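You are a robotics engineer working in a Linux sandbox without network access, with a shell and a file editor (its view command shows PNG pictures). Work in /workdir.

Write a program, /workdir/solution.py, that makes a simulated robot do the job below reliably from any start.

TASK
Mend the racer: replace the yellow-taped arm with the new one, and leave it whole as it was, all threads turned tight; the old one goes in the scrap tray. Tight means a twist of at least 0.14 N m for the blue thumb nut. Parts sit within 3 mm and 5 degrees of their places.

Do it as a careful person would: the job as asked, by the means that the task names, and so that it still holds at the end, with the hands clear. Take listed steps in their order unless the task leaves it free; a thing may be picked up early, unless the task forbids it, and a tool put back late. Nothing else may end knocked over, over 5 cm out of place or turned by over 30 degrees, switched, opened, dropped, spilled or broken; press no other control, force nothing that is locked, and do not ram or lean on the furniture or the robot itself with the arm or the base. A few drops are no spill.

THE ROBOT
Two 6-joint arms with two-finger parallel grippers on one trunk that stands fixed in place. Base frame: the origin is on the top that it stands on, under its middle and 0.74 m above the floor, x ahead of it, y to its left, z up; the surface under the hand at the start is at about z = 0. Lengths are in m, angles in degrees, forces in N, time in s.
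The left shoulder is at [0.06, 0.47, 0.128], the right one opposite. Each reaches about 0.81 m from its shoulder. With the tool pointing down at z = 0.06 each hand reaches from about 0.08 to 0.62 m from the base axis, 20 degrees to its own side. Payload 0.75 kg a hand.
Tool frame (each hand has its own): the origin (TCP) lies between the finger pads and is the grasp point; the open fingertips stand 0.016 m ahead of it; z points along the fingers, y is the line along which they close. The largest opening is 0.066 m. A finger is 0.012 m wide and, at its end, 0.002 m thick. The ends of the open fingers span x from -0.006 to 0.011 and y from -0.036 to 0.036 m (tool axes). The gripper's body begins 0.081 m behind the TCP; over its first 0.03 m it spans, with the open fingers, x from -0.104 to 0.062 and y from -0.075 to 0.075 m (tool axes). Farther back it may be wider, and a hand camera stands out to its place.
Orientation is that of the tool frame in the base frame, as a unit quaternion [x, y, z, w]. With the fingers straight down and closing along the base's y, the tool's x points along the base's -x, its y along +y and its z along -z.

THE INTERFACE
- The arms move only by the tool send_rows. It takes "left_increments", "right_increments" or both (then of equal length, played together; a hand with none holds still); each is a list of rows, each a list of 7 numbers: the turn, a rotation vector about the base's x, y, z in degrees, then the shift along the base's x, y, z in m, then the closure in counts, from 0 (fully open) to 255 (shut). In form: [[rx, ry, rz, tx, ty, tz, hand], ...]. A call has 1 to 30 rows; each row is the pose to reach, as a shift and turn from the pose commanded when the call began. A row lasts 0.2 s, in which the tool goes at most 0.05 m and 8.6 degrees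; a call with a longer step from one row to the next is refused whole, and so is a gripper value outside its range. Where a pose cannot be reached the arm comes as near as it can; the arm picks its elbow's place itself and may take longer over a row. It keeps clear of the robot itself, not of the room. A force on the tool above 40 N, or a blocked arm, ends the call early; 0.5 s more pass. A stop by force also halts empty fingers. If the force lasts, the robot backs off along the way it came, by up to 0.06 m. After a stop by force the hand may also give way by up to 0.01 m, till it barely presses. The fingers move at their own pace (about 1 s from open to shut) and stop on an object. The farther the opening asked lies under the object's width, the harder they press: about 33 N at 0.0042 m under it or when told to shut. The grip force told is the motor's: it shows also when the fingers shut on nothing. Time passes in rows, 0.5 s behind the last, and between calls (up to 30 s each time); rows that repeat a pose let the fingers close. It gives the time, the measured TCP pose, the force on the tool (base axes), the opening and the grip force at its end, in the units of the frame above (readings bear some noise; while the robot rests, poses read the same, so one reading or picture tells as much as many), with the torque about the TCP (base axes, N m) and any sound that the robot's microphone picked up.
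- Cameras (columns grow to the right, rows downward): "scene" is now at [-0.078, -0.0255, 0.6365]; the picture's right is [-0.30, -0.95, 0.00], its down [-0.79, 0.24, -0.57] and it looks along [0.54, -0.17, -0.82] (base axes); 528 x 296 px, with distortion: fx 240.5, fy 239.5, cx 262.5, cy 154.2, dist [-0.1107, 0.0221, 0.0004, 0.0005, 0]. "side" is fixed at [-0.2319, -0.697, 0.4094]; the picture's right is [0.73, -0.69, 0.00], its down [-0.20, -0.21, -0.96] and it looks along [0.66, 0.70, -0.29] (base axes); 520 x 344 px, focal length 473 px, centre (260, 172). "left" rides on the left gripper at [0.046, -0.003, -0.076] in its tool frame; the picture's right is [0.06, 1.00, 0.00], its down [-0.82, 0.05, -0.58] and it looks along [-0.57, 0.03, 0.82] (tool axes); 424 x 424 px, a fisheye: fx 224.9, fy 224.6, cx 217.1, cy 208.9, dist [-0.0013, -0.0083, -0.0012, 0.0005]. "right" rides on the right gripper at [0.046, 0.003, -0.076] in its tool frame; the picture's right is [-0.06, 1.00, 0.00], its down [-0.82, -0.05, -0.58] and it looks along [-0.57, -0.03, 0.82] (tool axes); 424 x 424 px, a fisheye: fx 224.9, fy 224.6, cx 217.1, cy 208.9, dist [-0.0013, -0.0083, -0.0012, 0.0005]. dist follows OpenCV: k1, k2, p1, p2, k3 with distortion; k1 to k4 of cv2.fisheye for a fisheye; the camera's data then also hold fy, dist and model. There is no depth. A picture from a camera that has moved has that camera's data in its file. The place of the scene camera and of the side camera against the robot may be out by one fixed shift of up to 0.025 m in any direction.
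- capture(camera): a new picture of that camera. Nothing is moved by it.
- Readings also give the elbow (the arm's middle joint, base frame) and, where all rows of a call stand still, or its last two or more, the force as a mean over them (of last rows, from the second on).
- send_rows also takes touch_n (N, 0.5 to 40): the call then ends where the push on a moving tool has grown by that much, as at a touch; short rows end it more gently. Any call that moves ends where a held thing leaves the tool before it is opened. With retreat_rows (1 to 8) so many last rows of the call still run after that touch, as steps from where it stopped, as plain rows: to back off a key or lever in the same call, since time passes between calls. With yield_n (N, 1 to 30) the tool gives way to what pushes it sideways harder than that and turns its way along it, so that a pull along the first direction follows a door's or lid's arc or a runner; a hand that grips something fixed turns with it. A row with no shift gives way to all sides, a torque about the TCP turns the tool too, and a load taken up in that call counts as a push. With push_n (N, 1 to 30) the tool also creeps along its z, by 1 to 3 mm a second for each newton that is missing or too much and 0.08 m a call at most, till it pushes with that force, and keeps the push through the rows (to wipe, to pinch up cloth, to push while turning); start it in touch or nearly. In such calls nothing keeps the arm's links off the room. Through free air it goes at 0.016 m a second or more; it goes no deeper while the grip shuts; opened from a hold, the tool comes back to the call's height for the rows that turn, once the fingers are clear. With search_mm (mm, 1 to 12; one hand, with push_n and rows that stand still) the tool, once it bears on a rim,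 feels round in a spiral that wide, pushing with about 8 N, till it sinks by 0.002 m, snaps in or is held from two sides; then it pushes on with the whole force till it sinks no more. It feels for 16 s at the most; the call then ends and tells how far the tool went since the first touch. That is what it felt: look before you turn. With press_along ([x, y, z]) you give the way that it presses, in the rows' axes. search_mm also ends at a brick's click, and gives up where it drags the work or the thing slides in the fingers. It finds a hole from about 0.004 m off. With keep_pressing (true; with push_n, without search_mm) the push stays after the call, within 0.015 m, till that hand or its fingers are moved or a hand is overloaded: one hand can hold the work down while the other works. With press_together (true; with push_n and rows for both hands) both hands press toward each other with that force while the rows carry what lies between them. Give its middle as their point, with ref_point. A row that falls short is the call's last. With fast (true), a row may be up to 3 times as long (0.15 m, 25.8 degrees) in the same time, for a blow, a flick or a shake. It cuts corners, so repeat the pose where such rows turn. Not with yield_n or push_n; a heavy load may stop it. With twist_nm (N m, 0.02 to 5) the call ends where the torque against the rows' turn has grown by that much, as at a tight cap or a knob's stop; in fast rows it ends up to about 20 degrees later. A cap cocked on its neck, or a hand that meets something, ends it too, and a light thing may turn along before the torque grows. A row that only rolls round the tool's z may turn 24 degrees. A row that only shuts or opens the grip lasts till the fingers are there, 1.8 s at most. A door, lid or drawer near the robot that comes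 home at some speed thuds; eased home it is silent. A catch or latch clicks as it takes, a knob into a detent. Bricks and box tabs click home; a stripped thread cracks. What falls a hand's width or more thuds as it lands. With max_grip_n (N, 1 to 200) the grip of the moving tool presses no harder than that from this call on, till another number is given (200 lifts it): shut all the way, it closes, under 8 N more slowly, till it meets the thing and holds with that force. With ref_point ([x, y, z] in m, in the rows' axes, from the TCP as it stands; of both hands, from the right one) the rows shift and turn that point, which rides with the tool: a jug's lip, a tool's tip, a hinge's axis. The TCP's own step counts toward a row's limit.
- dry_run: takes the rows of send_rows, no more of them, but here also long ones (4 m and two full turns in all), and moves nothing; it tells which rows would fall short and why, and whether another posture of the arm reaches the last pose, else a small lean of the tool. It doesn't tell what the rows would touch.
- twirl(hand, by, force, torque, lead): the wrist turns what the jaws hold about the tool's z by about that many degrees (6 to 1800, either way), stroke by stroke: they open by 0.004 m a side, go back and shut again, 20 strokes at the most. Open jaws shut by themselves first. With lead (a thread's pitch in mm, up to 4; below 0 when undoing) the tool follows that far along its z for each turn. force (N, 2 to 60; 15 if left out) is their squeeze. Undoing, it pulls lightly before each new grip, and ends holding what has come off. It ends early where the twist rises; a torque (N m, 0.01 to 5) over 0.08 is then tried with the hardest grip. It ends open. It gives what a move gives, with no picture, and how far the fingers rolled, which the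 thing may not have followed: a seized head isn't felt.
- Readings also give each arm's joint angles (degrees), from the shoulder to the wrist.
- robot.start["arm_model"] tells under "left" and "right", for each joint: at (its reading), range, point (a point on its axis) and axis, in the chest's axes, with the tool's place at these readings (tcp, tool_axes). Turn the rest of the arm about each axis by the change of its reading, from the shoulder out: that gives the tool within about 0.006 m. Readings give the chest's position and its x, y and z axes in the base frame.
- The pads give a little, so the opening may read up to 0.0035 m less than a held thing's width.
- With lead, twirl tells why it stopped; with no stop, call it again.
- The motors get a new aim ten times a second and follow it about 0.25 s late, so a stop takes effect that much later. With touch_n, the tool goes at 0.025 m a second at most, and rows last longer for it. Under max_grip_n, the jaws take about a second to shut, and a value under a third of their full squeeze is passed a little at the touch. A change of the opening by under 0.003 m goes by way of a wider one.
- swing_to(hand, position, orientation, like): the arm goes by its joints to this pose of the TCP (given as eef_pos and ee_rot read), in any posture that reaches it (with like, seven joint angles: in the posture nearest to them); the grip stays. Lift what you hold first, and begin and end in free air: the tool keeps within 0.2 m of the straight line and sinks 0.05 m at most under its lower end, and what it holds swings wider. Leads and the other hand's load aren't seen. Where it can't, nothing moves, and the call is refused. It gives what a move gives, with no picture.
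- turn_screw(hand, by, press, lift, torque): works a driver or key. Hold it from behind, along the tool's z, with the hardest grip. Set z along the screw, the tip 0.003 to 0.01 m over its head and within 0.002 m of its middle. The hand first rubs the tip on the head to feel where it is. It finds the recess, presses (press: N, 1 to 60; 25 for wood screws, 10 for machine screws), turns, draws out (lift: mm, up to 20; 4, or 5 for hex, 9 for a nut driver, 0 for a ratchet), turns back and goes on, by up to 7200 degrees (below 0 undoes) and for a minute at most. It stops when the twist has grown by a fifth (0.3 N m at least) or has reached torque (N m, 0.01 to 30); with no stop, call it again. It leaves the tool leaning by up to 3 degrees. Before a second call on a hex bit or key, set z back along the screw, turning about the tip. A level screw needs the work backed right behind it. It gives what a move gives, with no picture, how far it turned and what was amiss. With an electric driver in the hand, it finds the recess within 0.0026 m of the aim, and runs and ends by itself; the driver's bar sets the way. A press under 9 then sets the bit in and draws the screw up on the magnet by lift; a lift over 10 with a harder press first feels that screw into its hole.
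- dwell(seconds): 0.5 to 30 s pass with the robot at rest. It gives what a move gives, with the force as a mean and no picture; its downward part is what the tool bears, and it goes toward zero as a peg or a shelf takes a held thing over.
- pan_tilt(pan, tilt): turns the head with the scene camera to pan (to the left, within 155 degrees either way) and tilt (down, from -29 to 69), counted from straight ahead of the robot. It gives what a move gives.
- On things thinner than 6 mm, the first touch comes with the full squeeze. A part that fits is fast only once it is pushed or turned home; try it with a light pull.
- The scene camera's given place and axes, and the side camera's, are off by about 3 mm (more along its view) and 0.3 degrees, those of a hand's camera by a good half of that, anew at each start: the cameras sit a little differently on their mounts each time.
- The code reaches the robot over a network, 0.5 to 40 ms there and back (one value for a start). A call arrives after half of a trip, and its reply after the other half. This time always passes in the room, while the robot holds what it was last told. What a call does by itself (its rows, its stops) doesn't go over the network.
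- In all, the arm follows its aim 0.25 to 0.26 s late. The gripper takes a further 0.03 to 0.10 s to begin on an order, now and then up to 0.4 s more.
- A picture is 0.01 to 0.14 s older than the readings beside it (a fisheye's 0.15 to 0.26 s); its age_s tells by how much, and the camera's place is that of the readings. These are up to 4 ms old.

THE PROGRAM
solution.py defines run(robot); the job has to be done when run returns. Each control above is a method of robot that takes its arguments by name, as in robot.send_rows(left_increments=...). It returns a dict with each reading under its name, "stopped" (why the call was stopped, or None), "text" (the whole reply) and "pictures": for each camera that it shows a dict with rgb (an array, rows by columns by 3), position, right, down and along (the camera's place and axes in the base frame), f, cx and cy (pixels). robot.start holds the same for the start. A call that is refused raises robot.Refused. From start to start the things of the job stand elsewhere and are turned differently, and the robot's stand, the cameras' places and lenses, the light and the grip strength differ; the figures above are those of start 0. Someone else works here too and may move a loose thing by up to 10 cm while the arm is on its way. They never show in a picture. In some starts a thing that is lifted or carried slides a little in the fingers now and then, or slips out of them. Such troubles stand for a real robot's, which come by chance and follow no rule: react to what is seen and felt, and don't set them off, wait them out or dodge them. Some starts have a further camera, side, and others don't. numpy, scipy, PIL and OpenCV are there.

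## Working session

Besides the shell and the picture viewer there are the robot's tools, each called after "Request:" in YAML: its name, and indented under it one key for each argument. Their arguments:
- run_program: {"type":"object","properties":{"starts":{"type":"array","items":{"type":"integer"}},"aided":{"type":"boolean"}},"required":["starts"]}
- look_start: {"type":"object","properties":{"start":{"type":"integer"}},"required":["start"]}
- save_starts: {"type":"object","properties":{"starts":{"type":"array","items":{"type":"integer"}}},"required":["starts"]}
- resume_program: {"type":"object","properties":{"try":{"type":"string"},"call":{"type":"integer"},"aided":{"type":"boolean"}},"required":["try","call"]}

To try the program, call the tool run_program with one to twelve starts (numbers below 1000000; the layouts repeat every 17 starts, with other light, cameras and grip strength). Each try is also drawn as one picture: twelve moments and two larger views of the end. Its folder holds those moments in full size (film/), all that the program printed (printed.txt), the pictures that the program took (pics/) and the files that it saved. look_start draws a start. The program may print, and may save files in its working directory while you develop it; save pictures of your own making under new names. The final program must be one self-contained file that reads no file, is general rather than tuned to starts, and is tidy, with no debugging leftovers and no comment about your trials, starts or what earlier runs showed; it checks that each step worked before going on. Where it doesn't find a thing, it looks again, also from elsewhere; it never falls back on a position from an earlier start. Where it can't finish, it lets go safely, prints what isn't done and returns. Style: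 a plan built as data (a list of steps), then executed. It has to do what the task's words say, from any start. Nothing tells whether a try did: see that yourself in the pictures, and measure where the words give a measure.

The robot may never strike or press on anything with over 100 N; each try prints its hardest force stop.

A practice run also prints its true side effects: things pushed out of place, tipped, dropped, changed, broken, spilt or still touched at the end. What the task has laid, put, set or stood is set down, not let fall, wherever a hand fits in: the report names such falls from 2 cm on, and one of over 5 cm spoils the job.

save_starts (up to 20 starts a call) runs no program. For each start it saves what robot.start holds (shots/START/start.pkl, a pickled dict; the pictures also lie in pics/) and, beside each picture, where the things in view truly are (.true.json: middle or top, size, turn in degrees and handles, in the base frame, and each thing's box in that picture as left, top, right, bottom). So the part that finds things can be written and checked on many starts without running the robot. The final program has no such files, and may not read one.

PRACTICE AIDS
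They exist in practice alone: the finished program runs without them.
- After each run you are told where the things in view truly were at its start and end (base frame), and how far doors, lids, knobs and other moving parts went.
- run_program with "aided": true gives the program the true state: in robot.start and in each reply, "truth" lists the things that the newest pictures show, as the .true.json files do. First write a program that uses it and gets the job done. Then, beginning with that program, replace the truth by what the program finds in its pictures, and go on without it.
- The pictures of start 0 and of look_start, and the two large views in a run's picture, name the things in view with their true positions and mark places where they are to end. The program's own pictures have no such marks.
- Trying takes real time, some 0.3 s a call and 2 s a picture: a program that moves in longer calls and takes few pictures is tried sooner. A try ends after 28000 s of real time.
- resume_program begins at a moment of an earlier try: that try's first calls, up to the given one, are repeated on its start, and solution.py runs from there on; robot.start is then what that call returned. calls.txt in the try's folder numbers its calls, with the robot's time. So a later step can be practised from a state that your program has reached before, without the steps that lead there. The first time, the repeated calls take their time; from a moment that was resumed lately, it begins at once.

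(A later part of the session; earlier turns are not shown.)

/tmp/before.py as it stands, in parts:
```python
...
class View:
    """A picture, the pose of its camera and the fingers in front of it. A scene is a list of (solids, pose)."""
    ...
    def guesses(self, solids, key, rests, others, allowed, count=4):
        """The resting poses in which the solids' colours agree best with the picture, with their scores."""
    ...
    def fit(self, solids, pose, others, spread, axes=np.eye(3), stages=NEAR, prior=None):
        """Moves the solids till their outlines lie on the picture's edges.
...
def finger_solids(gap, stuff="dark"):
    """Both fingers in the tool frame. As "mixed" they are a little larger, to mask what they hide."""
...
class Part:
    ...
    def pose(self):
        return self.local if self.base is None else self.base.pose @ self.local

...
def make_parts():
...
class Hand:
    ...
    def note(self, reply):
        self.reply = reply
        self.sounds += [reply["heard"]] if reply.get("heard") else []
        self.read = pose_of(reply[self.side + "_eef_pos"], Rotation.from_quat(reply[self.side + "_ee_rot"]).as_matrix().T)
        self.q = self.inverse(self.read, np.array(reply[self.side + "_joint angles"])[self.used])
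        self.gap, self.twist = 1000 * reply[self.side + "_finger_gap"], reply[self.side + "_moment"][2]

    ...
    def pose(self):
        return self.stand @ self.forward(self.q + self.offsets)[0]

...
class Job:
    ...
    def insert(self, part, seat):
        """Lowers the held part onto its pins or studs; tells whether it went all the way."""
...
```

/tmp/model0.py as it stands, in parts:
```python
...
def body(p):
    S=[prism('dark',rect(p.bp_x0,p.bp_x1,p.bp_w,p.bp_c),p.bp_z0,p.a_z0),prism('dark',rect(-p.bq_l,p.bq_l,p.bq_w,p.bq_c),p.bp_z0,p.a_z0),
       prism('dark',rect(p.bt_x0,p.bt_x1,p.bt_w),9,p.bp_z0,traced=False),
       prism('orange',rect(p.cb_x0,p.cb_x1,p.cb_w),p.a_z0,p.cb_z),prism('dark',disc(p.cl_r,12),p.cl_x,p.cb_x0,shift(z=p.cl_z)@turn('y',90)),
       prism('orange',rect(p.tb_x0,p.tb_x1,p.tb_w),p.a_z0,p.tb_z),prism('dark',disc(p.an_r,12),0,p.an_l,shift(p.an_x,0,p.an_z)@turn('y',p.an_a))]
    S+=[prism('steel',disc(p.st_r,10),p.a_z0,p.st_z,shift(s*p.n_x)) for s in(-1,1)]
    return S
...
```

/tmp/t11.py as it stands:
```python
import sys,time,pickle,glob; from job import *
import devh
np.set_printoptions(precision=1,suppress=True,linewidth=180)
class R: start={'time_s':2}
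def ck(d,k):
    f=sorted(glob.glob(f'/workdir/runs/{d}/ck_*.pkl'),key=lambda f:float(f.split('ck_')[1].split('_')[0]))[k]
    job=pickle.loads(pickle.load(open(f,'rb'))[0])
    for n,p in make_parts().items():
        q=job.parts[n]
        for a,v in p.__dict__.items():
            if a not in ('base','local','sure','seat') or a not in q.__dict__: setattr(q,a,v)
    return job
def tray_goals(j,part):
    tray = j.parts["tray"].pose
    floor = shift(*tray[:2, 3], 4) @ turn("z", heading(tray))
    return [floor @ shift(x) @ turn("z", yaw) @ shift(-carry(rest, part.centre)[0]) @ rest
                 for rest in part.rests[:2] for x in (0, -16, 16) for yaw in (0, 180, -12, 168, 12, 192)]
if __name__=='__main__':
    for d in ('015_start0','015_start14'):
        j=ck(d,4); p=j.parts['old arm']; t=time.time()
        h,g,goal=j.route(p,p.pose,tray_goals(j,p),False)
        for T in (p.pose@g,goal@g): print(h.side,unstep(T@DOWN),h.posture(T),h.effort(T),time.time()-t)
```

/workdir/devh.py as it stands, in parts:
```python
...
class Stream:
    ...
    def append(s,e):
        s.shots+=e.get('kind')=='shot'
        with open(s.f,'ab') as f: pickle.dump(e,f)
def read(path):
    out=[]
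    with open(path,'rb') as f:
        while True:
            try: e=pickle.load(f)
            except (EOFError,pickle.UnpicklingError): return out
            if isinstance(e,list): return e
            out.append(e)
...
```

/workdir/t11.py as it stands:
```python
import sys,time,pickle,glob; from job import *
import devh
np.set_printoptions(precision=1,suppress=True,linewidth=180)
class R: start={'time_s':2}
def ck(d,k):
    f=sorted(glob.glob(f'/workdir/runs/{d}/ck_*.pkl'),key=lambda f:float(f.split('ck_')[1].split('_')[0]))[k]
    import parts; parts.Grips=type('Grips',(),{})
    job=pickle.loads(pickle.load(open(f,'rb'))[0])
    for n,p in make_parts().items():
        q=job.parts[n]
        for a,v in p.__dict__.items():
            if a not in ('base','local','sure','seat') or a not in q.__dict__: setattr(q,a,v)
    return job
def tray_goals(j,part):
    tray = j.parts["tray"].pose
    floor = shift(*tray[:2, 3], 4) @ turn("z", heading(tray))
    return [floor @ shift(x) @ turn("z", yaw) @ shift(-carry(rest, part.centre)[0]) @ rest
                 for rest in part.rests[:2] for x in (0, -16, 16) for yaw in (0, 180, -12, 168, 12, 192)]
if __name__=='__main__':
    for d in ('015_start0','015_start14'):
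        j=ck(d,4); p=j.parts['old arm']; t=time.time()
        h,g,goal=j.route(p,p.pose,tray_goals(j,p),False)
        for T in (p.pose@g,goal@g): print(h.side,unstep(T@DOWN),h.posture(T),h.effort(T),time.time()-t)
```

```bash
cd /workdir && ls -la /tmp/*.py; python3 - <<'EOF'
import sys,importlib.util,numpy as np; sys.path.insert(0,'/workdir')
def load(n,f):
    sp=importlib.util.spec_from_file_location(n,f); m=importlib.util.module_from_spec(sp); sp.loader.exec_module(m); return m
N=load('new','/workdir/solution.py'); O=load('old','/tmp/before.py')
from devh import read
S=[e for e in read('/workdir/runs/042_start3005/log.pkl') if e['kind']=='shot']
from t11 import ck
j=ck('042_start3005',6)
for e in S[30:56:4]:
    h=[h for h in j.hands if h.side==e['cam']][0]; h.note(e['o']); r=[]
    for M in (O,N):
        v=M.View(e['pic'],h.pose@h.mount,[(M.finger_solids(h.gap,'mixed'),h.pose)]); P=M.make_parts()
        f=v.fit(P['body'].solids,j.body.pose,[],[2]*6); n=v.fit(P['front nut'].solids,j.parts['front nut'].pose,[],[2]*6)
        g=v.guesses(P['canopy'].solids,'orange',P['canopy'].rests,[],lambda p:np.ones(len(p),bool))
        r.append([float(x) for x in (round(f.count,3),round(n.count,3),len(g),round(sum(x[1].sum() for x in g),2))])
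    print(r[0]==r[1],r[1])
EOF
cp solution.py sol_try043.py
```

```text
-rw-r--r-- 1 agent agent   325 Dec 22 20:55 /tmp/a.py
-rw-r--r-- 1 agent agent   817 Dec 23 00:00 /tmp/b.py
-rw-r--r-- 1 agent agent  1848 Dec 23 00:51 /tmp/ba.py
-rw-r--r-- 1 agent agent 89283 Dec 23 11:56 /tmp/before.py
-rw-r--r-- 1 agent agent   678 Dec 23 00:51 /tmp/build.py
-rw-r--r-- 1 agent agent  5712 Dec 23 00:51 /tmp/devh.py
-rw-r--r-- 1 agent agent   460 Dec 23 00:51 /tmp/dump.py
-rw-r--r-- 1 agent agent  2455 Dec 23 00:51 /tmp/dv.py
-rw-r--r-- 1 agent agent  5293 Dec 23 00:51 /tmp/e1.py
-rw-r--r-- 1 agent agent   650 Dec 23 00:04 /tmp/e2.py
-rw-r--r-- 1 agent agent 12377 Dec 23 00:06 /tmp/e3.py
-rw-r--r-- 1 agent agent  2603 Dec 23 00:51 /tmp/e4.py
-rw-r--r-- 1 agent agent 15248 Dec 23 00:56 /tmp/e5.py
-rw-r--r-- 1 agent agent  1350 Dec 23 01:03 /tmp/e6.py
-rw-r--r-- 1 agent agent   360 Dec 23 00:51 /tmp/ed.py
-rw-r--r-- 1 agent agent   525 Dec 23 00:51 /tmp/exphead.py
-rw-r--r-- 1 agent agent   164 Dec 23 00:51 /tmp/fake.py
-rw-r--r-- 1 agent agent  6430 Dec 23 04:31 /tmp/geo.py
-rw-r--r-- 1 agent agent 10541 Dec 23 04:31 /tmp/hand.py
-rw-r--r-- 1 agent agent 39877 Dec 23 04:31 /tmp/job.py
-rw-r--r-- 1 agent agent  1329 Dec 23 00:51 /tmp/kin0.py
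-rw-r--r-- 1 agent agent  2129 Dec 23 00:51 /tmp/lib0.py
-rw-r--r-- 1 agent agent  2471 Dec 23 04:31 /tmp/main.py
-rw-r--r-- 1 agent agent  3427 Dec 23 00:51 /tmp/model0.py
-rw-r--r-- 1 agent agent   946 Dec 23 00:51 /tmp/mont.py
-rw-r--r-- 1 agent agent  1571 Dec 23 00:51 /tmp/moves.py
-rw-r--r-- 1 agent agent  8960 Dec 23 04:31 /tmp/parts.py
-rw-r--r-- 1 agent agent   897 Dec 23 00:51 /tmp/rect.py
-rw-r--r-- 1 agent agent 12771 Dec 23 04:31 /tmp/sight.py
-rw-r--r-- 1 agent agent   764 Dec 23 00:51 /tmp/sl.py
-rw-r--r-- 1 agent agent   720 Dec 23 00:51 /tmp/sol_dev.py
-rw-r--r-- 1 agent agent   104 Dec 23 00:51 /tmp/solution.py
-rw-r--r-- 1 agent agent  1426 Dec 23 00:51 /tmp/sysid.py
-rw-r--r-- 1 agent agent   409 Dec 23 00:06 /tmp/t.py
-rw-r--r-- 1 agent agent   654 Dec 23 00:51 /tmp/t1.py
-rw-r--r-- 1 agent agent   925 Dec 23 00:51 /tmp/t10.py
-rw-r--r-- 1 agent agent  1129 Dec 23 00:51 /tmp/t11.py
-rw-r--r-- 1 agent agent   386 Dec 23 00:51 /tmp/t12.py
-rw-r--r-- 1 agent agent  1055 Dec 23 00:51 /tmp/t13.py
-rw-r--r-- 1 agent agent   796 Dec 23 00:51 /tmp/t14.py
-rw-r--r-- 1 agent agent  1071 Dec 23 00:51 /tmp/t2.py
-rw-r--r-- 1 agent agent   653 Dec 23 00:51 /tmp/t3.py
-rw-r--r-- 1 agent agent  1377 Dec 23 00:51 /tmp/t4.py
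-rw-r--r-- 1 agent agent   242 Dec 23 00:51 /tmp/t5.py
-rw-r--r-- 1 agent agent   441 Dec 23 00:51 /tmp/t6.py
-rw-r--r-- 1 agent agent  1348 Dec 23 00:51 /tmp/t7.py
-rw-r--r-- 1 agent agent   999 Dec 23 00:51 /tmp/t8.py
-rw-r--r-- 1 agent agent   627 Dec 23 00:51 /tmp/t9.py
-rw-r--r-- 1 agent agent  1877 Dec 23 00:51 /tmp/tf.py
-rw-r--r-- 1 agent agent   480 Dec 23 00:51 /tmp/tp.py
-rw-r--r-- 1 agent agent  5140 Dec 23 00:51 /tmp/trk0.py
-rw-r--r-- 1 agent agent   704 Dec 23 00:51 /tmp/tt.py
True [66.301, 47.086, 4.0, 627.75]
True [129.754, 37.943, 4.0, 1075.57]
True [130.131, 40.543, 4.0, 967.72]
True [9.68, 20.107, 4.0, 990.66]
True [74.35, 44.859, 4.0, 1266.71]
True [71.508, 48.431, 4.0, 535.22]
True [8.0, 0.0, 2.0, 453.07]
```

Request:
run_program:
  starts: [4012,4013,4014,4016,4019,4020,4021,4022,4023,4025,4026,4028]

```text
start 4012: the program ran to its end; ended at 1165 s after 664 calls; force stops 0; side effects: none; picture: runs/043_start4012/film.png
truly, at the start (base frame, m): arm middle [0.377, -0.172, 0.038], turned -45.0 degrees; arm middle [0.377, -0.077, 0.038], turned 45.0 degrees; arm middle [0.283, -0.078, 0.038], turned 135.0 degrees; arm middle [0.386, -0.367, 0.03], turned 39.0 degrees; silver clamp plate middle [0.33, -0.125, 0.041], turned -90.0 degrees; orange canopy middle [0.33, -0.125, 0.051], turned -90.0 degrees; yellow-taped arm middle [0.283, -0.172, 0.038], turned -135.0 degrees; scrap top [0.42, 0.08, 0.013], turned -90.0 degrees; racer body middle [0.334, -0.125, 0.034], turned -90.0 degrees; scrap tray middle [0.42, 0.08, 0.023], turned -90.0 degrees; green repair board middle [0.33, -0.125, 0.014], turned -90.0 degrees; racer leaflet middle [0.608, -0.134, 0.133], turned -91.0 degrees; landing pad middle [0.366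, 0.37, 0.001], its own corners [[0.208, 0.537, 0.001], [0.205, 0.21, 0.001], [0.535, 0.212, 0.001], [0.425, 0.393, 0.001]], 88% lying open
truly, at the end (base frame, m): arm middle [0.377, -0.172, 0.038], turned -45.0 degrees; arm middle [0.378, -0.077, 0.038], turned 45.0 degrees; arm middle [0.283, -0.077, 0.038], turned 134.0 degrees; arm middle [0.283, -0.172, 0.038], turned -135.0 degrees; silver clamp plate middle [0.33, -0.124, 0.041], turned -91.0 degrees; orange canopy middle [0.33, -0.125, 0.051], turned -90.0 degrees; yellow-taped arm middle [0.42, 0.067, 0.034], turned -97.0 degrees; scrap top [0.42, 0.08, 0.013], turned -90.0 degrees; landing pad middle [0.366, 0.37, 0.001], its own corners [[0.208, 0.537, 0.001], [0.205, 0.21, 0.001], [0.535, 0.212, 0.001], [0.425, 0.393, 0.001]], 88% lying open; racer body middle [0.334, -0.125, 0.034], turned -91.0 degrees; green repair board middle [0.33, -0.125, 0.014], turned -90.0 degrees; scrap tray middle [0.42, 0.08, 0.023], turned -90.0 degrees
The racer is mended.

start 4013: the program ran to its end; ended at 1182 s after 696 calls; force stops 0; side effects: none; picture: runs/043_start4013/film.png
truly, at the start (base frame, m): arm middle [0.377, -0.172, 0.038], turned -45.0 degrees; arm middle [0.377, -0.078, 0.038], turned 45.0 degrees; arm middle [0.283, -0.078, 0.038], turned 135.0 degrees; arm middle [0.397, -0.298, 0.038], turned -73.0 degrees; silver clamp plate middle [0.33, -0.125, 0.041], turned -90.0 degrees; orange canopy middle [0.33, -0.125, 0.051], turned -90.0 degrees; yellow-taped arm middle [0.283, -0.172, 0.038], turned -135.0 degrees; scrap top [0.42, 0.08, 0.013], turned -90.0 degrees; scrap tray middle [0.42, 0.08, 0.023], turned -90.0 degrees; racer body middle [0.334,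 -0.125, 0.034], turned -90.0 degrees; green repair board middle [0.33, -0.125, 0.014], turned -90.0 degrees; racer leaflet middle [0.607, -0.21, 0.133], turned -93.0 degrees; landing pad middle [0.366, 0.37, 0.001], its own corners [[0.209, 0.537, 0.001], [0.205, 0.21, 0.001], [0.535, 0.212, 0.001], [0.425, 0.393, 0.001]], 88% lying open; grey wire reel middle [0.699, 0.265, 0.377], turned 90.0 degrees
truly, at the end (base frame, m): arm middle [0.377, -0.172, 0.038], turned -44.0 degrees; arm middle [0.377, -0.078, 0.038], turned 46.0 degrees; arm middle [0.283, -0.078, 0.038], turned 135.0 degrees; arm middle [0.282, -0.173, 0.038], turned -135.0 degrees; silver clamp plate middle [0.33, -0.125, 0.041], turned -90.0 degrees; orange canopy middle [0.33, -0.125, 0.051], turned -90.0 degrees; yellow-taped arm middle [0.421, 0.065, 0.034], turned -90.0 degrees; scrap top [0.42, 0.08, 0.013], turned -90.0 degrees; landing pad middle [0.366, 0.37, 0.001], its own corners [[0.209, 0.537, 0.001], [0.205, 0.21, 0.001], [0.535, 0.212, 0.001], [0.425, 0.393, 0.001]], 88% lying open; racer body middle [0.334, -0.125, 0.034], turned -90.0 degrees; green repair board middle [0.33, -0.125, 0.014], turned -90.0 degrees; scrap tray middle [0.42, 0.08, 0.023], turned -90.0 degrees
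The racer is mended.

start 4014: the program ran to its end; ended at 1349 s after 738 calls; force stops 0; side effects: none; picture: runs/043_start4014/film.png
truly, at the start (base frame, m): arm middle [0.377, -0.122, 0.038], turned -45.0 degrees; arm middle [0.377, -0.027, 0.038], turned 45.0 degrees; arm middle [0.283, -0.028, 0.038], turned 135.0 degrees; arm middle [0.424, -0.27, 0.038], turned 55.0 degrees; silver clamp plate middle [0.33, -0.075, 0.041], turned -90.0 degrees; orange canopy middle [0.33, -0.075, 0.051], turned -90.0 degrees; yellow-taped arm middle [0.283, -0.122, 0.038], turned -135.0 degrees; scrap top [0.42, 0.13, 0.013], turned -90.0 degrees; scrap tray middle [0.42, 0.13, 0.023], turned -90.0 degrees; racer body middle [0.334, -0.075, 0.034], turned -90.0 degrees; green repair board middle [0.33, -0.075, 0.014], turned -90.0 degrees; racer leaflet middle [0.602, -0.066, 0.133], turned -89.0 degrees; landing pad middle [0.366, 0.42, 0.001], its own corners [[0.208, 0.587, 0.001], [0.205, 0.26, 0.001], [0.535, 0.262, 0.001], [0.425, 0.443, 0.001]], 88% lying open
truly, at the end (base frame, m): arm middle [0.377, -0.123, 0.038], turned -45.0 degrees; arm middle [0.377, -0.028, 0.038], turned 46.0 degrees; arm middle [0.283, -0.027, 0.038], turned 134.0 degrees; arm middle [0.282, -0.122, 0.038], turned -135.0 degrees; silver clamp plate middle [0.329, -0.075, 0.041], turned -91.0 degrees; blue thumb nut middle [0.286, -0.075, 0.043], turned 122.0 degrees; blue thumb nut middle [0.374, -0.076, 0.043], turned -178.0 degrees; orange canopy middle [0.33, -0.075, 0.051], turned -90.0 degrees; yellow-taped arm middle [0.418, 0.117, 0.034], turned -97.0 degrees; scrap top [0.42, 0.13, 0.013], turned -90.0 degrees; landing pad middle [0.366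, 0.42, 0.001], its own corners [[0.208, 0.587, 0.001], [0.205, 0.26, 0.001], [0.535, 0.262, 0.001], [0.425, 0.443, 0.001]], 88% lying open; scrap tray middle [0.42, 0.13, 0.023], turned -90.0 degrees; racer body middle [0.334, -0.075, 0.034], turned -91.0 degrees; green repair board middle [0.33, -0.075, 0.014], turned -90.0 degrees
The racer is mended.

start 4016: the program ran to its end; ended at 1278 s after 696 calls; force stops 0; side effects: none; picture: runs/043_start4016/film.png
truly, at the start (base frame, m): arm middle [0.377, -0.072, 0.038], turned -45.0 degrees; arm middle [0.377, 0.023, 0.038], turned 45.0 degrees; arm middle [0.283, 0.022, 0.038], turned 135.0 degrees; arm middle [0.405, -0.199, 0.038], turned -109.0 degrees; silver clamp plate middle [0.33, -0.025, 0.041], turned -90.0 degrees; orange canopy middle [0.33, -0.025, 0.051], turned -90.0 degrees; yellow-taped arm middle [0.283, -0.072, 0.038], turned -135.0 degrees; scrap top [0.42, 0.18, 0.013], turned -90.0 degrees; racer body middle [0.334, -0.025, 0.034], turned -90.0 degrees; green repair board middle [0.33, -0.025, 0.014], turned -90.0 degrees; scrap tray middle [0.42, 0.18, 0.023], turned -90.0 degrees; racer leaflet middle [0.595, -0.026, 0.133], turned -92.0 degrees; landing pad middle [0.366, 0.47, 0.001], its own corners [[0.208, 0.637, 0.001], [0.205, 0.31, 0.001], [0.535, 0.312, 0.001], [0.425, 0.493, 0.001]], 88% lying open; grey wire reel middle [0.699, 0.365, 0.377], turned 90.0 degrees
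truly, at the end (base frame, m): arm middle [0.376, -0.073, 0.038], turned -45.0 degrees; arm middle [0.377, 0.022, 0.038], turned 45.0 degrees; arm middle [0.282, 0.023, 0.038], turned 134.0 degrees; arm middle [0.282, -0.072, 0.038], turned -135.0 degrees; silver clamp plate middle [0.329, -0.025, 0.041], turned -91.0 degrees; blue thumb nut middle [0.285, -0.025, 0.043], turned 144.0 degrees; blue thumb nut middle [0.373, -0.026, 0.043], turned 89.0 degrees; orange canopy middle [0.329, -0.025, 0.051], turned -91.0 degrees; yellow-taped arm middle [0.421, 0.179, 0.034], turned -102.0 degrees; scrap top [0.42, 0.18, 0.013], turned -90.0 degrees; landing pad middle [0.366, 0.47, 0.001], its own corners [[0.208, 0.637, 0.001], [0.205, 0.31, 0.001], [0.535, 0.312, 0.001], [0.425, 0.493, 0.001]], 88% lying open; scrap tray middle [0.42, 0.18, 0.023], turned -90.0 degrees; racer body middle [0.333, -0.025, 0.034], turned -91.0 degrees
The racer is mended.

start 4019: the program ran to its end; ended at 1273 s after 699 calls; force stops 0; side effects: none; picture: runs/043_start4019/film.png
truly, at the start (base frame, m): arm middle [0.377, -0.072, 0.038], turned -45.0 degrees; arm middle [0.377, 0.023, 0.038], turned 45.0 degrees; arm middle [0.283, 0.022, 0.038], turned 135.0 degrees; arm middle [0.235, -0.264, 0.03], turned 61.0 degrees; silver clamp plate middle [0.33, -0.025, 0.041], turned -90.0 degrees; orange canopy middle [0.33, -0.025, 0.051], turned -90.0 degrees; yellow-taped arm middle [0.283, -0.072, 0.038], turned -135.0 degrees; scrap top [0.42, 0.18, 0.013], turned -90.0 degrees; racer body middle [0.334, -0.025, 0.034], turned -90.0 degrees; scrap tray middle [0.42, 0.18, 0.023], turned -90.0 degrees; green repair board middle [0.33, -0.025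, 0.014], turned -90.0 degrees; racer leaflet middle [0.605, 0.029, 0.133], turned -88.0 degrees; landing pad middle [0.366, 0.47, 0.001], its own corners [[0.208, 0.637, 0.001], [0.205, 0.31, 0.001], [0.535, 0.312, 0.001], [0.425, 0.493, 0.001]], 88% lying open
truly, at the end (base frame, m): arm middle [0.377, -0.073, 0.038], turned -45.0 degrees; arm middle [0.377, 0.021, 0.038], turned 45.0 degrees; arm middle [0.282, 0.023, 0.038], turned 134.0 degrees; arm middle [0.281, -0.072, 0.038], turned -136.0 degrees; silver clamp plate middle [0.329, -0.025, 0.041], turned -91.0 degrees; blue thumb nut middle [0.285, -0.025, 0.044], turned 108.0 degrees; blue thumb nut middle [0.373, -0.026, 0.043], turned 133.0 degrees; orange canopy middle [0.329, -0.025, 0.051], turned -91.0 degrees; yellow-taped arm middle [0.423, 0.178, 0.034], turned -103.0 degrees; scrap top [0.42, 0.18, 0.013], turned -90.0 degrees; landing pad middle [0.366, 0.47, 0.001], its own corners [[0.208, 0.637, 0.001], [0.205, 0.31, 0.001], [0.535, 0.312, 0.001], [0.425, 0.493, 0.001]], 88% lying open; scrap tray middle [0.42, 0.18, 0.023], turned -90.0 degrees
The racer is mended.

start 4020: the program ran to its end; ended at 1435 s after 525 calls; force stops 4, the hardest at 47 N; side effects: none; picture: runs/043_start4020/film.png
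truly, at the start (base frame, m): arm middle [0.377, -0.222, 0.038], turned -45.0 degrees; arm middle [0.377, -0.127, 0.038], turned 45.0 degrees; arm middle [0.283, -0.128, 0.038], turned 135.0 degrees; arm middle [0.467, -0.494, 0.016], turned -122.0 degrees; silver clamp plate middle [0.33, -0.175, 0.041], turned -90.0 degrees; orange canopy middle [0.33, -0.175, 0.051], turned -90.0 degrees; yellow-taped arm middle [0.283, -0.222, 0.038], turned -135.0 degrees; scrap top [0.42, 0.03, 0.013], turned -90.0 degrees; landing pad middle [0.366, 0.32, 0.001], its own corners [[0.208, 0.487, 0.001], [0.205, 0.16, 0.001], [0.535, 0.162, 0.001], [0.425, 0.343, 0.001]], 88% lying open; racer body middle [0.334, -0.175, 0.034], turned -90.0 degrees; green repair board middle [0.33, -0.175, 0.014], turned -90.0 degrees; brown wire reel middle [0.699, 0.385, 0.377], turned 90.0 degrees; racer leaflet middle [0.588, -0.165, 0.133], turned -89.0 degrees; orange wire reel middle [0.699, 0.305, 0.377], turned 90.0 degrees; grey wire reel middle [0.699, 0.215, 0.377], turned 90.0 degrees; scrap tray middle [0.42, 0.03, 0.023], turned -90.0 degrees
truly, at the end (base frame, m): arm middle [0.377, -0.223, 0.038], turned -45.0 degrees; arm middle [0.377, -0.128, 0.038], turned 46.0 degrees; arm middle [0.283, -0.128, 0.038], turned 135.0 degrees; arm middle [0.283, -0.223, 0.038], turned -135.0 degrees; silver clamp plate middle [0.364, -0.318, 0.031], turned -90.0 degrees; blue thumb nut middle [0.243, -0.041, 0.016], turned -62.0 degrees; blue thumb nut middle [0.322, -0.063, 0.016], turned -60.0 degrees; orange canopy middle [0.254, -0.315, 0.023], turned -90.0 degrees; yellow-taped arm middle [0.423, 0.024, 0.034], turned -103.0 degrees; scrap top [0.42, 0.03, 0.013], turned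 -90.0 degrees; landing pad middle [0.366, 0.32, 0.001], its own corners [[0.208, 0.487, 0.001], [0.205, 0.16, 0.001], [0.535, 0.162, 0.001], [0.425, 0.343, 0.001]], 88% lying open; racer body middle [0.334, -0.176, 0.034], turned -90.0 degrees; green repair board middle [0.33, -0.175, 0.014], turned -90.0 degrees
Could not put on the clamp plate: a move was stopped: stopped in row 4 (right hand): the force on the tool passed its limit at 47 N (the readings are from after the stop); the commanded pose is now the measured one.
Not done: put on the clamp plate; set the front nut on its stud; run the front nut on loosely; set the rear nut on its stud; run the rear nut on loosely; see that the clamp plate lies flat; set new arm straight; set arm 1 straight; set arm 2 straight; set arm 3 straight; run the rear nut down; run the front nut down; turn the front nut tight; turn the rear nut tight; see that the clamp plate still sits right; put on the canopy

start 4021: the program ran to its end; ended at 1255 s after 706 calls; force stops 0; side effects: none; picture: runs/043_start4021/film.png
truly, at the start (base frame, m): arm middle [0.377, -0.172, 0.038], turned -45.0 degrees; arm middle [0.377, -0.078, 0.038], turned 45.0 degrees; arm middle [0.283, -0.078, 0.038], turned 135.0 degrees; arm middle [0.118, -0.08, 0.021], turned 57.0 degrees; silver clamp plate middle [0.33, -0.125, 0.041], turned -90.0 degrees; orange canopy middle [0.33, -0.125, 0.051], turned -90.0 degrees; yellow-taped arm middle [0.283, -0.172, 0.038], turned -135.0 degrees; scrap top [0.42, 0.08, 0.013], turned -90.0 degrees; scrap tray middle [0.42, 0.08, 0.023], turned -90.0 degrees; racer body middle [0.334, -0.125, 0.034], turned -90.0 degrees; green repair board middle [0.33, -0.125, 0.014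], turned -90.0 degrees; racer leaflet middle [0.587, -0.138, 0.133], turned -90.0 degrees; landing pad middle [0.366, 0.37, 0.001], its own corners [[0.209, 0.537, 0.001], [0.205, 0.21, 0.001], [0.535, 0.212, 0.001], [0.425, 0.393, 0.001]], 88% lying open; grey wire reel middle [0.699, 0.265, 0.377], turned 90.0 degrees
truly, at the end (base frame, m): arm middle [0.377, -0.173, 0.038], turned -45.0 degrees; arm middle [0.377, -0.078, 0.038], turned 46.0 degrees; arm middle [0.283, -0.077, 0.038], turned 134.0 degrees; arm middle [0.282, -0.172, 0.038], turned -136.0 degrees; silver clamp plate middle [0.329, -0.125, 0.041], turned -91.0 degrees; orange canopy middle [0.329, -0.125, 0.051], turned -90.0 degrees; yellow-taped arm middle [0.421, 0.07, 0.034], turned -98.0 degrees; scrap top [0.42, 0.08, 0.013], turned -90.0 degrees; landing pad middle [0.366, 0.37, 0.001], its own corners [[0.209, 0.537, 0.001], [0.205, 0.21, 0.001], [0.535, 0.212, 0.001], [0.425, 0.393, 0.001]], 88% lying open; racer body middle [0.334, -0.125, 0.034], turned -91.0 degrees; green repair board middle [0.33, -0.125, 0.014], turned -90.0 degrees; scrap tray middle [0.42, 0.08, 0.023], turned -90.0 degrees
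The racer is mended.

start 4022: the program ran to its end; ended at 1228 s after 688 calls; force stops 0; side effects: none; picture: runs/043_start4022/film.png
truly, at the start (base frame, m): arm middle [0.377, -0.122, 0.038], turned -45.0 degrees; arm middle [0.377, -0.027, 0.038], turned 45.0 degrees; arm middle [0.283, -0.028, 0.038], turned 135.0 degrees; arm middle [0.4, -0.38, 0.026], turned 37.0 degrees; silver clamp plate middle [0.33, -0.075, 0.041], turned -90.0 degrees; orange canopy middle [0.33, -0.075, 0.051], turned -90.0 degrees; yellow-taped arm middle [0.283, -0.122, 0.038], turned -135.0 degrees; scrap top [0.42, 0.13, 0.013], turned -90.0 degrees; scrap tray middle [0.42, 0.13, 0.023], turned -90.0 degrees; racer body middle [0.334, -0.075, 0.034], turned -90.0 degrees; green repair board middle [0.33, -0.075, 0.014], turned -90.0 degrees; racer leaflet middle [0.583, -0.049, 0.133], turned -90.0 degrees; landing pad middle [0.366, 0.42, 0.001], its own corners [[0.208, 0.587, 0.001], [0.205, 0.26, 0.001], [0.535, 0.262, 0.001], [0.425, 0.443, 0.001]], 88% lying open
truly, at the end (base frame, m): arm middle [0.377, -0.123, 0.038], turned -45.0 degrees; arm middle [0.377, -0.028, 0.038], turned 45.0 degrees; arm middle [0.283, -0.027, 0.038], turned 135.0 degrees; arm middle [0.282, -0.122, 0.038], turned -136.0 degrees; silver clamp plate middle [0.329, -0.075, 0.041], turned -91.0 degrees; blue thumb nut middle [0.285, -0.075, 0.043], turned 103.0 degrees; blue thumb nut middle [0.373, -0.076, 0.043], turned -153.0 degrees; orange canopy middle [0.329, -0.075, 0.051], turned -91.0 degrees; yellow-taped arm middle [0.42, 0.117, 0.034], turned -97.0 degrees; scrap top [0.419, 0.13, 0.013], turned -90.0 degrees; landing pad middle [0.366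, 0.42, 0.001], its own corners [[0.208, 0.587, 0.001], [0.205, 0.26, 0.001], [0.535, 0.262, 0.001], [0.425, 0.443, 0.001]], 88% lying open; racer body middle [0.334, -0.075, 0.034], turned -91.0 degrees; scrap tray middle [0.419, 0.13, 0.023], turned -90.0 degrees; green repair board middle [0.329, -0.075, 0.014], turned -90.0 degrees
The racer is mended.

start 4023: the program ran to its end; ended at 1197 s after 693 calls; force stops 0; side effects: none; picture: runs/043_start4023/film.png
truly, at the start (base frame, m): arm middle [0.377, -0.122, 0.038], turned -45.0 degrees; arm middle [0.377, -0.027, 0.038], turned 45.0 degrees; arm middle [0.283, -0.028, 0.038], turned 135.0 degrees; arm middle [0.376, -0.32, 0.03], turned -57.0 degrees; silver clamp plate middle [0.33, -0.075, 0.041], turned -90.0 degrees; orange canopy middle [0.33, -0.075, 0.051], turned -90.0 degrees; yellow-taped arm middle [0.283, -0.122, 0.038], turned -135.0 degrees; scrap top [0.42, 0.13, 0.013], turned -90.0 degrees; scrap tray middle [0.42, 0.13, 0.023], turned -90.0 degrees; racer body middle [0.334, -0.075, 0.034], turned -90.0 degrees; green repair board middle [0.33, -0.075, 0.014], turned -90.0 degrees; racer leaflet middle [0.609, -0.174, 0.133], turned -89.0 degrees; landing pad middle [0.366, 0.42, 0.001], its own corners [[0.208, 0.587, 0.001], [0.205, 0.26, 0.001], [0.535, 0.262, 0.001], [0.425, 0.443, 0.001]], 88% lying open
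truly, at the end (base frame, m): arm middle [0.377, -0.122, 0.038], turned -43.0 degrees; arm middle [0.376, -0.027, 0.038], turned 47.0 degrees; arm middle [0.282, -0.027, 0.038], turned 134.0 degrees; arm middle [0.282, -0.122, 0.038], turned -136.0 degrees; silver clamp plate middle [0.329, -0.075, 0.041], turned -91.0 degrees; orange canopy middle [0.329, -0.075, 0.051], turned -90.0 degrees; yellow-taped arm middle [0.419, 0.118, 0.034], turned -98.0 degrees; scrap top [0.419, 0.13, 0.013], turned -90.0 degrees; landing pad middle [0.366, 0.42, 0.001], its own corners [[0.208, 0.587, 0.001], [0.205, 0.26, 0.001], [0.535, 0.262, 0.001], [0.425, 0.443, 0.001]], 88% lying open; scrap tray middle [0.419, 0.13, 0.023], turned -90.0 degrees; racer body middle [0.333, -0.075, 0.034], turned -91.0 degrees; green repair board middle [0.33, -0.075, 0.014], turned -90.0 degrees
The racer is mended.

start 4025: the program ran to its end; ended at 652 s after 367 calls; force stops 0; side effects: none; picture: runs/043_start4025/film.png
truly, at the start (base frame, m): arm middle [0.377, -0.172, 0.038], turned -45.0 degrees; arm middle [0.377, -0.078, 0.038], turned 45.0 degrees; arm middle [0.283, -0.078, 0.038], turned 135.0 degrees; arm middle [0.287, -0.34, 0.03], turned 146.0 degrees; silver clamp plate middle [0.33, -0.125, 0.041], turned -90.0 degrees; orange canopy middle [0.33, -0.125, 0.051], turned -90.0 degrees; yellow-taped arm middle [0.283, -0.172, 0.038], turned -135.0 degrees; scrap top [0.42, 0.08, 0.013], turned -90.0 degrees; racer body middle [0.334, -0.125, 0.034], turned -90.0 degrees; scrap tray middle [0.42, 0.08, 0.023], turned -90.0 degrees; green repair board middle [0.33, -0.125, 0.014], turned -90.0 degrees; racer leaflet middle [0.595,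 -0.06, 0.133], turned -87.0 degrees; landing pad middle [0.366, 0.37, 0.001], its own corners [[0.209, 0.537, 0.001], [0.205, 0.21, 0.001], [0.535, 0.212, 0.001], [0.425, 0.393, 0.001]], 88% lying open; blue wire reel middle [0.699, -0.485, 0.377], turned 90.0 degrees
truly, at the end (base frame, m): arm middle [0.378, -0.173, 0.038], turned -45.0 degrees; arm middle [0.378, -0.078, 0.038], turned 46.0 degrees; arm middle [0.283, -0.078, 0.038], turned 136.0 degrees; arm middle [0.284, -0.173, 0.038], turned -134.0 degrees; silver clamp plate middle [0.408, -0.27, 0.016], turned -90.0 degrees; blue thumb nut middle [0.347, -0.213, 0.016], turned -149.0 degrees; blue thumb nut middle [0.307, -0.253, 0.016], turned -144.0 degrees; orange canopy middle [0.262, 0.026, 0.023], turned -90.0 degrees; yellow-taped arm middle [0.42, 0.068, 0.034], turned -98.0 degrees; scrap top [0.42, 0.08, 0.013], turned -90.0 degrees; landing pad middle [0.366, 0.37, 0.001], its own corners [[0.209, 0.537, 0.001], [0.205, 0.21, 0.001], [0.535, 0.212, 0.001], [0.425, 0.393, 0.001]], 88% lying open; racer body middle [0.335, -0.125, 0.034], turned -90.0 degrees; green repair board middle [0.331, -0.125, 0.014], turned -90.0 degrees; scrap tray middle [0.42, 0.08, 0.023], turned -90.0 degrees
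Could not put on the clamp plate: the hand has come down on something.
Not done: put on the clamp plate; set the front nut on its stud; run the front nut on loosely; set the rear nut on its stud; run the rear nut on loosely; see that the clamp plate lies flat; set new arm straight; set arm 1 straight; set arm 2 straight; set arm 3 straight; run the rear nut down; run the front nut down; turn the front nut tight; turn the rear nut tight; see that the clamp plate still sits right; put on the canopy

start 4026: the program ran to its end; ended at 1266 s after 694 calls; force stops 0; side effects: none; picture: runs/043_start4026/film.png
truly, at the start (base frame, m): arm middle [0.377, -0.022, 0.038], turned -45.0 degrees; arm middle [0.377, 0.073, 0.038], turned 45.0 degrees; arm middle [0.283, 0.072, 0.038], turned 135.0 degrees; arm middle [0.379, -0.155, 0.03], turned 95.0 degrees; silver clamp plate middle [0.33, 0.025, 0.041], turned -90.0 degrees; orange canopy middle [0.33, 0.025, 0.051], turned -90.0 degrees; yellow-taped arm middle [0.283, -0.022, 0.038], turned -135.0 degrees; scrap top [0.42, 0.23, 0.013], turned -90.0 degrees; racer body middle [0.334, 0.025, 0.034], turned -90.0 degrees; green repair board middle [0.33, 0.025, 0.014], turned -90.0 degrees; scrap tray middle [0.42, 0.23, 0.023], turned -90.0 degrees; racer leaflet middle [0.608, 0.08, 0.133], turned -89.0 degrees; landing pad middle [0.366, 0.52, 0.001], its own corners [[0.208, 0.687, 0.001], [0.205, 0.36, 0.001], [0.535, 0.362, 0.001], [0.425, 0.543, 0.001]], 88% lying open; grey wire reel middle [0.699, 0.415, 0.377], turned 90.0 degrees
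truly, at the end (base frame, m): arm middle [0.376, -0.022, 0.038], turned -47.0 degrees; arm middle [0.377, 0.073, 0.038], turned 45.0 degrees; arm middle [0.283, 0.073, 0.038], turned 135.0 degrees; arm middle [0.282, -0.021, 0.038], turned -135.0 degrees; silver clamp plate middle [0.33, 0.026, 0.041], turned -91.0 degrees; blue thumb nut middle [0.286, 0.026, 0.043], turned -151.0 degrees; blue thumb nut middle [0.374, 0.025, 0.043], turned 68.0 degrees; orange canopy middle [0.33, 0.026, 0.051], turned -91.0 degrees; yellow-taped arm middle [0.421, 0.23, 0.034], turned -90.0 degrees; scrap top [0.42, 0.231, 0.013], turned -90.0 degrees; landing pad middle [0.366, 0.52, 0.001], its own corners [[0.208, 0.687, 0.001], [0.205, 0.36, 0.001], [0.535, 0.362, 0.001], [0.425, 0.543, 0.001]], 88% lying open; scrap tray middle [0.42, 0.231, 0.023], turned -90.0 degrees
The racer is mended.

start 4028: the program ran to its end; ended at 1254 s after 686 calls; force stops 0; side effects: none; picture: runs/043_start4028/film.png
truly, at the start (base frame, m): arm middle [0.377, -0.022, 0.038], turned -45.0 degrees; arm middle [0.377, 0.072, 0.038], turned 45.0 degrees; arm middle [0.283, 0.072, 0.038], turned 135.0 degrees; arm middle [0.313, -0.186, 0.03], turned 146.0 degrees; silver clamp plate middle [0.33, 0.025, 0.041], turned -90.0 degrees; orange canopy middle [0.33, 0.025, 0.051], turned -90.0 degrees; yellow-taped arm middle [0.283, -0.022, 0.038], turned -135.0 degrees; scrap top [0.42, 0.23, 0.013], turned -90.0 degrees; racer body middle [0.334, 0.025, 0.034], turned -90.0 degrees; scrap tray middle [0.42, 0.23, 0.023], turned -90.0 degrees; green repair board middle [0.33, 0.025, 0.014], turned -90.0 degrees; racer leaflet middle [0.605, 0.085, 0.133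], turned -90.0 degrees; landing pad middle [0.366, 0.52, 0.001], its own corners [[0.209, 0.687, 0.001], [0.205, 0.36, 0.001], [0.535, 0.362, 0.001], [0.425, 0.543, 0.001]], 88% lying open
truly, at the end (base frame, m): arm middle [0.377, -0.023, 0.038], turned -46.0 degrees; arm middle [0.378, 0.072, 0.038], turned 44.0 degrees; arm middle [0.284, 0.073, 0.038], turned 135.0 degrees; arm middle [0.282, -0.021, 0.038], turned -135.0 degrees; silver clamp plate middle [0.331, 0.026, 0.041], turned -91.0 degrees; blue thumb nut middle [0.286, 0.026, 0.043], turned -160.0 degrees; blue thumb nut middle [0.374, 0.025, 0.043], turned 145.0 degrees; orange canopy middle [0.33, 0.026, 0.051], turned -91.0 degrees; yellow-taped arm middle [0.421, 0.23, 0.034], turned -90.0 degrees; scrap top [0.42, 0.231, 0.013], turned -90.0 degrees; landing pad middle [0.366, 0.52, 0.001], its own corners [[0.209, 0.687, 0.001], [0.205, 0.36, 0.001], [0.535, 0.362, 0.001], [0.425, 0.543, 0.001]], 88% lying open; scrap tray middle [0.42, 0.231, 0.023], turned -90.0 degrees; racer body middle [0.334, 0.026, 0.034], turned -91.0 degrees
The racer is mended.
```

```bash
cd /workdir; ls runs/043_start4020 runs/043_start4020/film; ls runs/043_start4020/pics | wc -l; ls runs/043_start4020/pics | tail -4; tail -150 runs/043_start4020/calls.txt | cut -c1-150 | awk 'NR%1==0' | head -40; echo; tail -75 runs/043_start4025/calls.txt | cut -c1-120 | head -20
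```

```text
runs/043_start4020:
calls.txt
film
film.png
pics
printed.txt
solution.py

runs/043_start4020/film:
00_0s.png
01_43s.png
02_91s.png
03_134s.png
04_195s.png
05_277s.png
06_426s.png
07_593s.png
08_827s.png
09_1032s.png
10_1239s.png
11_1435s.png
234
574_right.json
574_right.png
576_right.json
576_right.png
376 859.0 s send_rows
377 859.1 s capture
378 865.2 s send_rows
379 865.3 s capture
380 897.2 s send_rows
381 899.6 s send_rows
382 901.7 s send_rows
383 906.3 s send_rows
384 908.7 s send_rows
385 910.8 s send_rows
386 913.6 s send_rows
387 916.5 s send_rows
388 918.1 s send_rows
389 920.5 s send_rows
390 922.2 s send_rows
391 925.6 s send_rows
392 925.6 s capture
393 931.6 s send_rows
394 931.6 s capture
395 963.8 s send_rows
396 966.1 s send_rows
397 968.3 s send_rows
398 973.0 s send_rows
399 975.4 s send_rows
400 977.4 s send_rows
401 979.5 s send_rows
402 982.3 s send_rows
403 985.0 s send_rows
404 986.6 s send_rows
405 989.0 s send_rows
406 990.7 s send_rows
407 994.1 s send_rows
408 994.1 s capture
409 1000.2 s send_rows
410 1000.3 s capture
411 1032.4 s send_rows
412 1035.2 s send_rows
413 1037.3 s send_rows
414 1042.1 s send_rows
415 1044.4 s send_rows

293 518.2 s send_rows
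294 518.2 s capture
295 521.0 s send_rows
296 521.0 s capture
297 522.3 s send_rows
298 524.6 s send_rows
299 524.7 s capture
300 525.9 s send_rows
301 527.8 s send_rows
302 530.0 s send_rows
303 533.5 s send_rows
304 533.5 s capture
305 535.5 s send_rows
306 539.2 s send_rows
307 541.1 s send_rows
308 542.5 s send_rows
309 542.5 s capture
310 545.1 s send_rows
311 545.1 s capture
312 547.8 s send_rows
```

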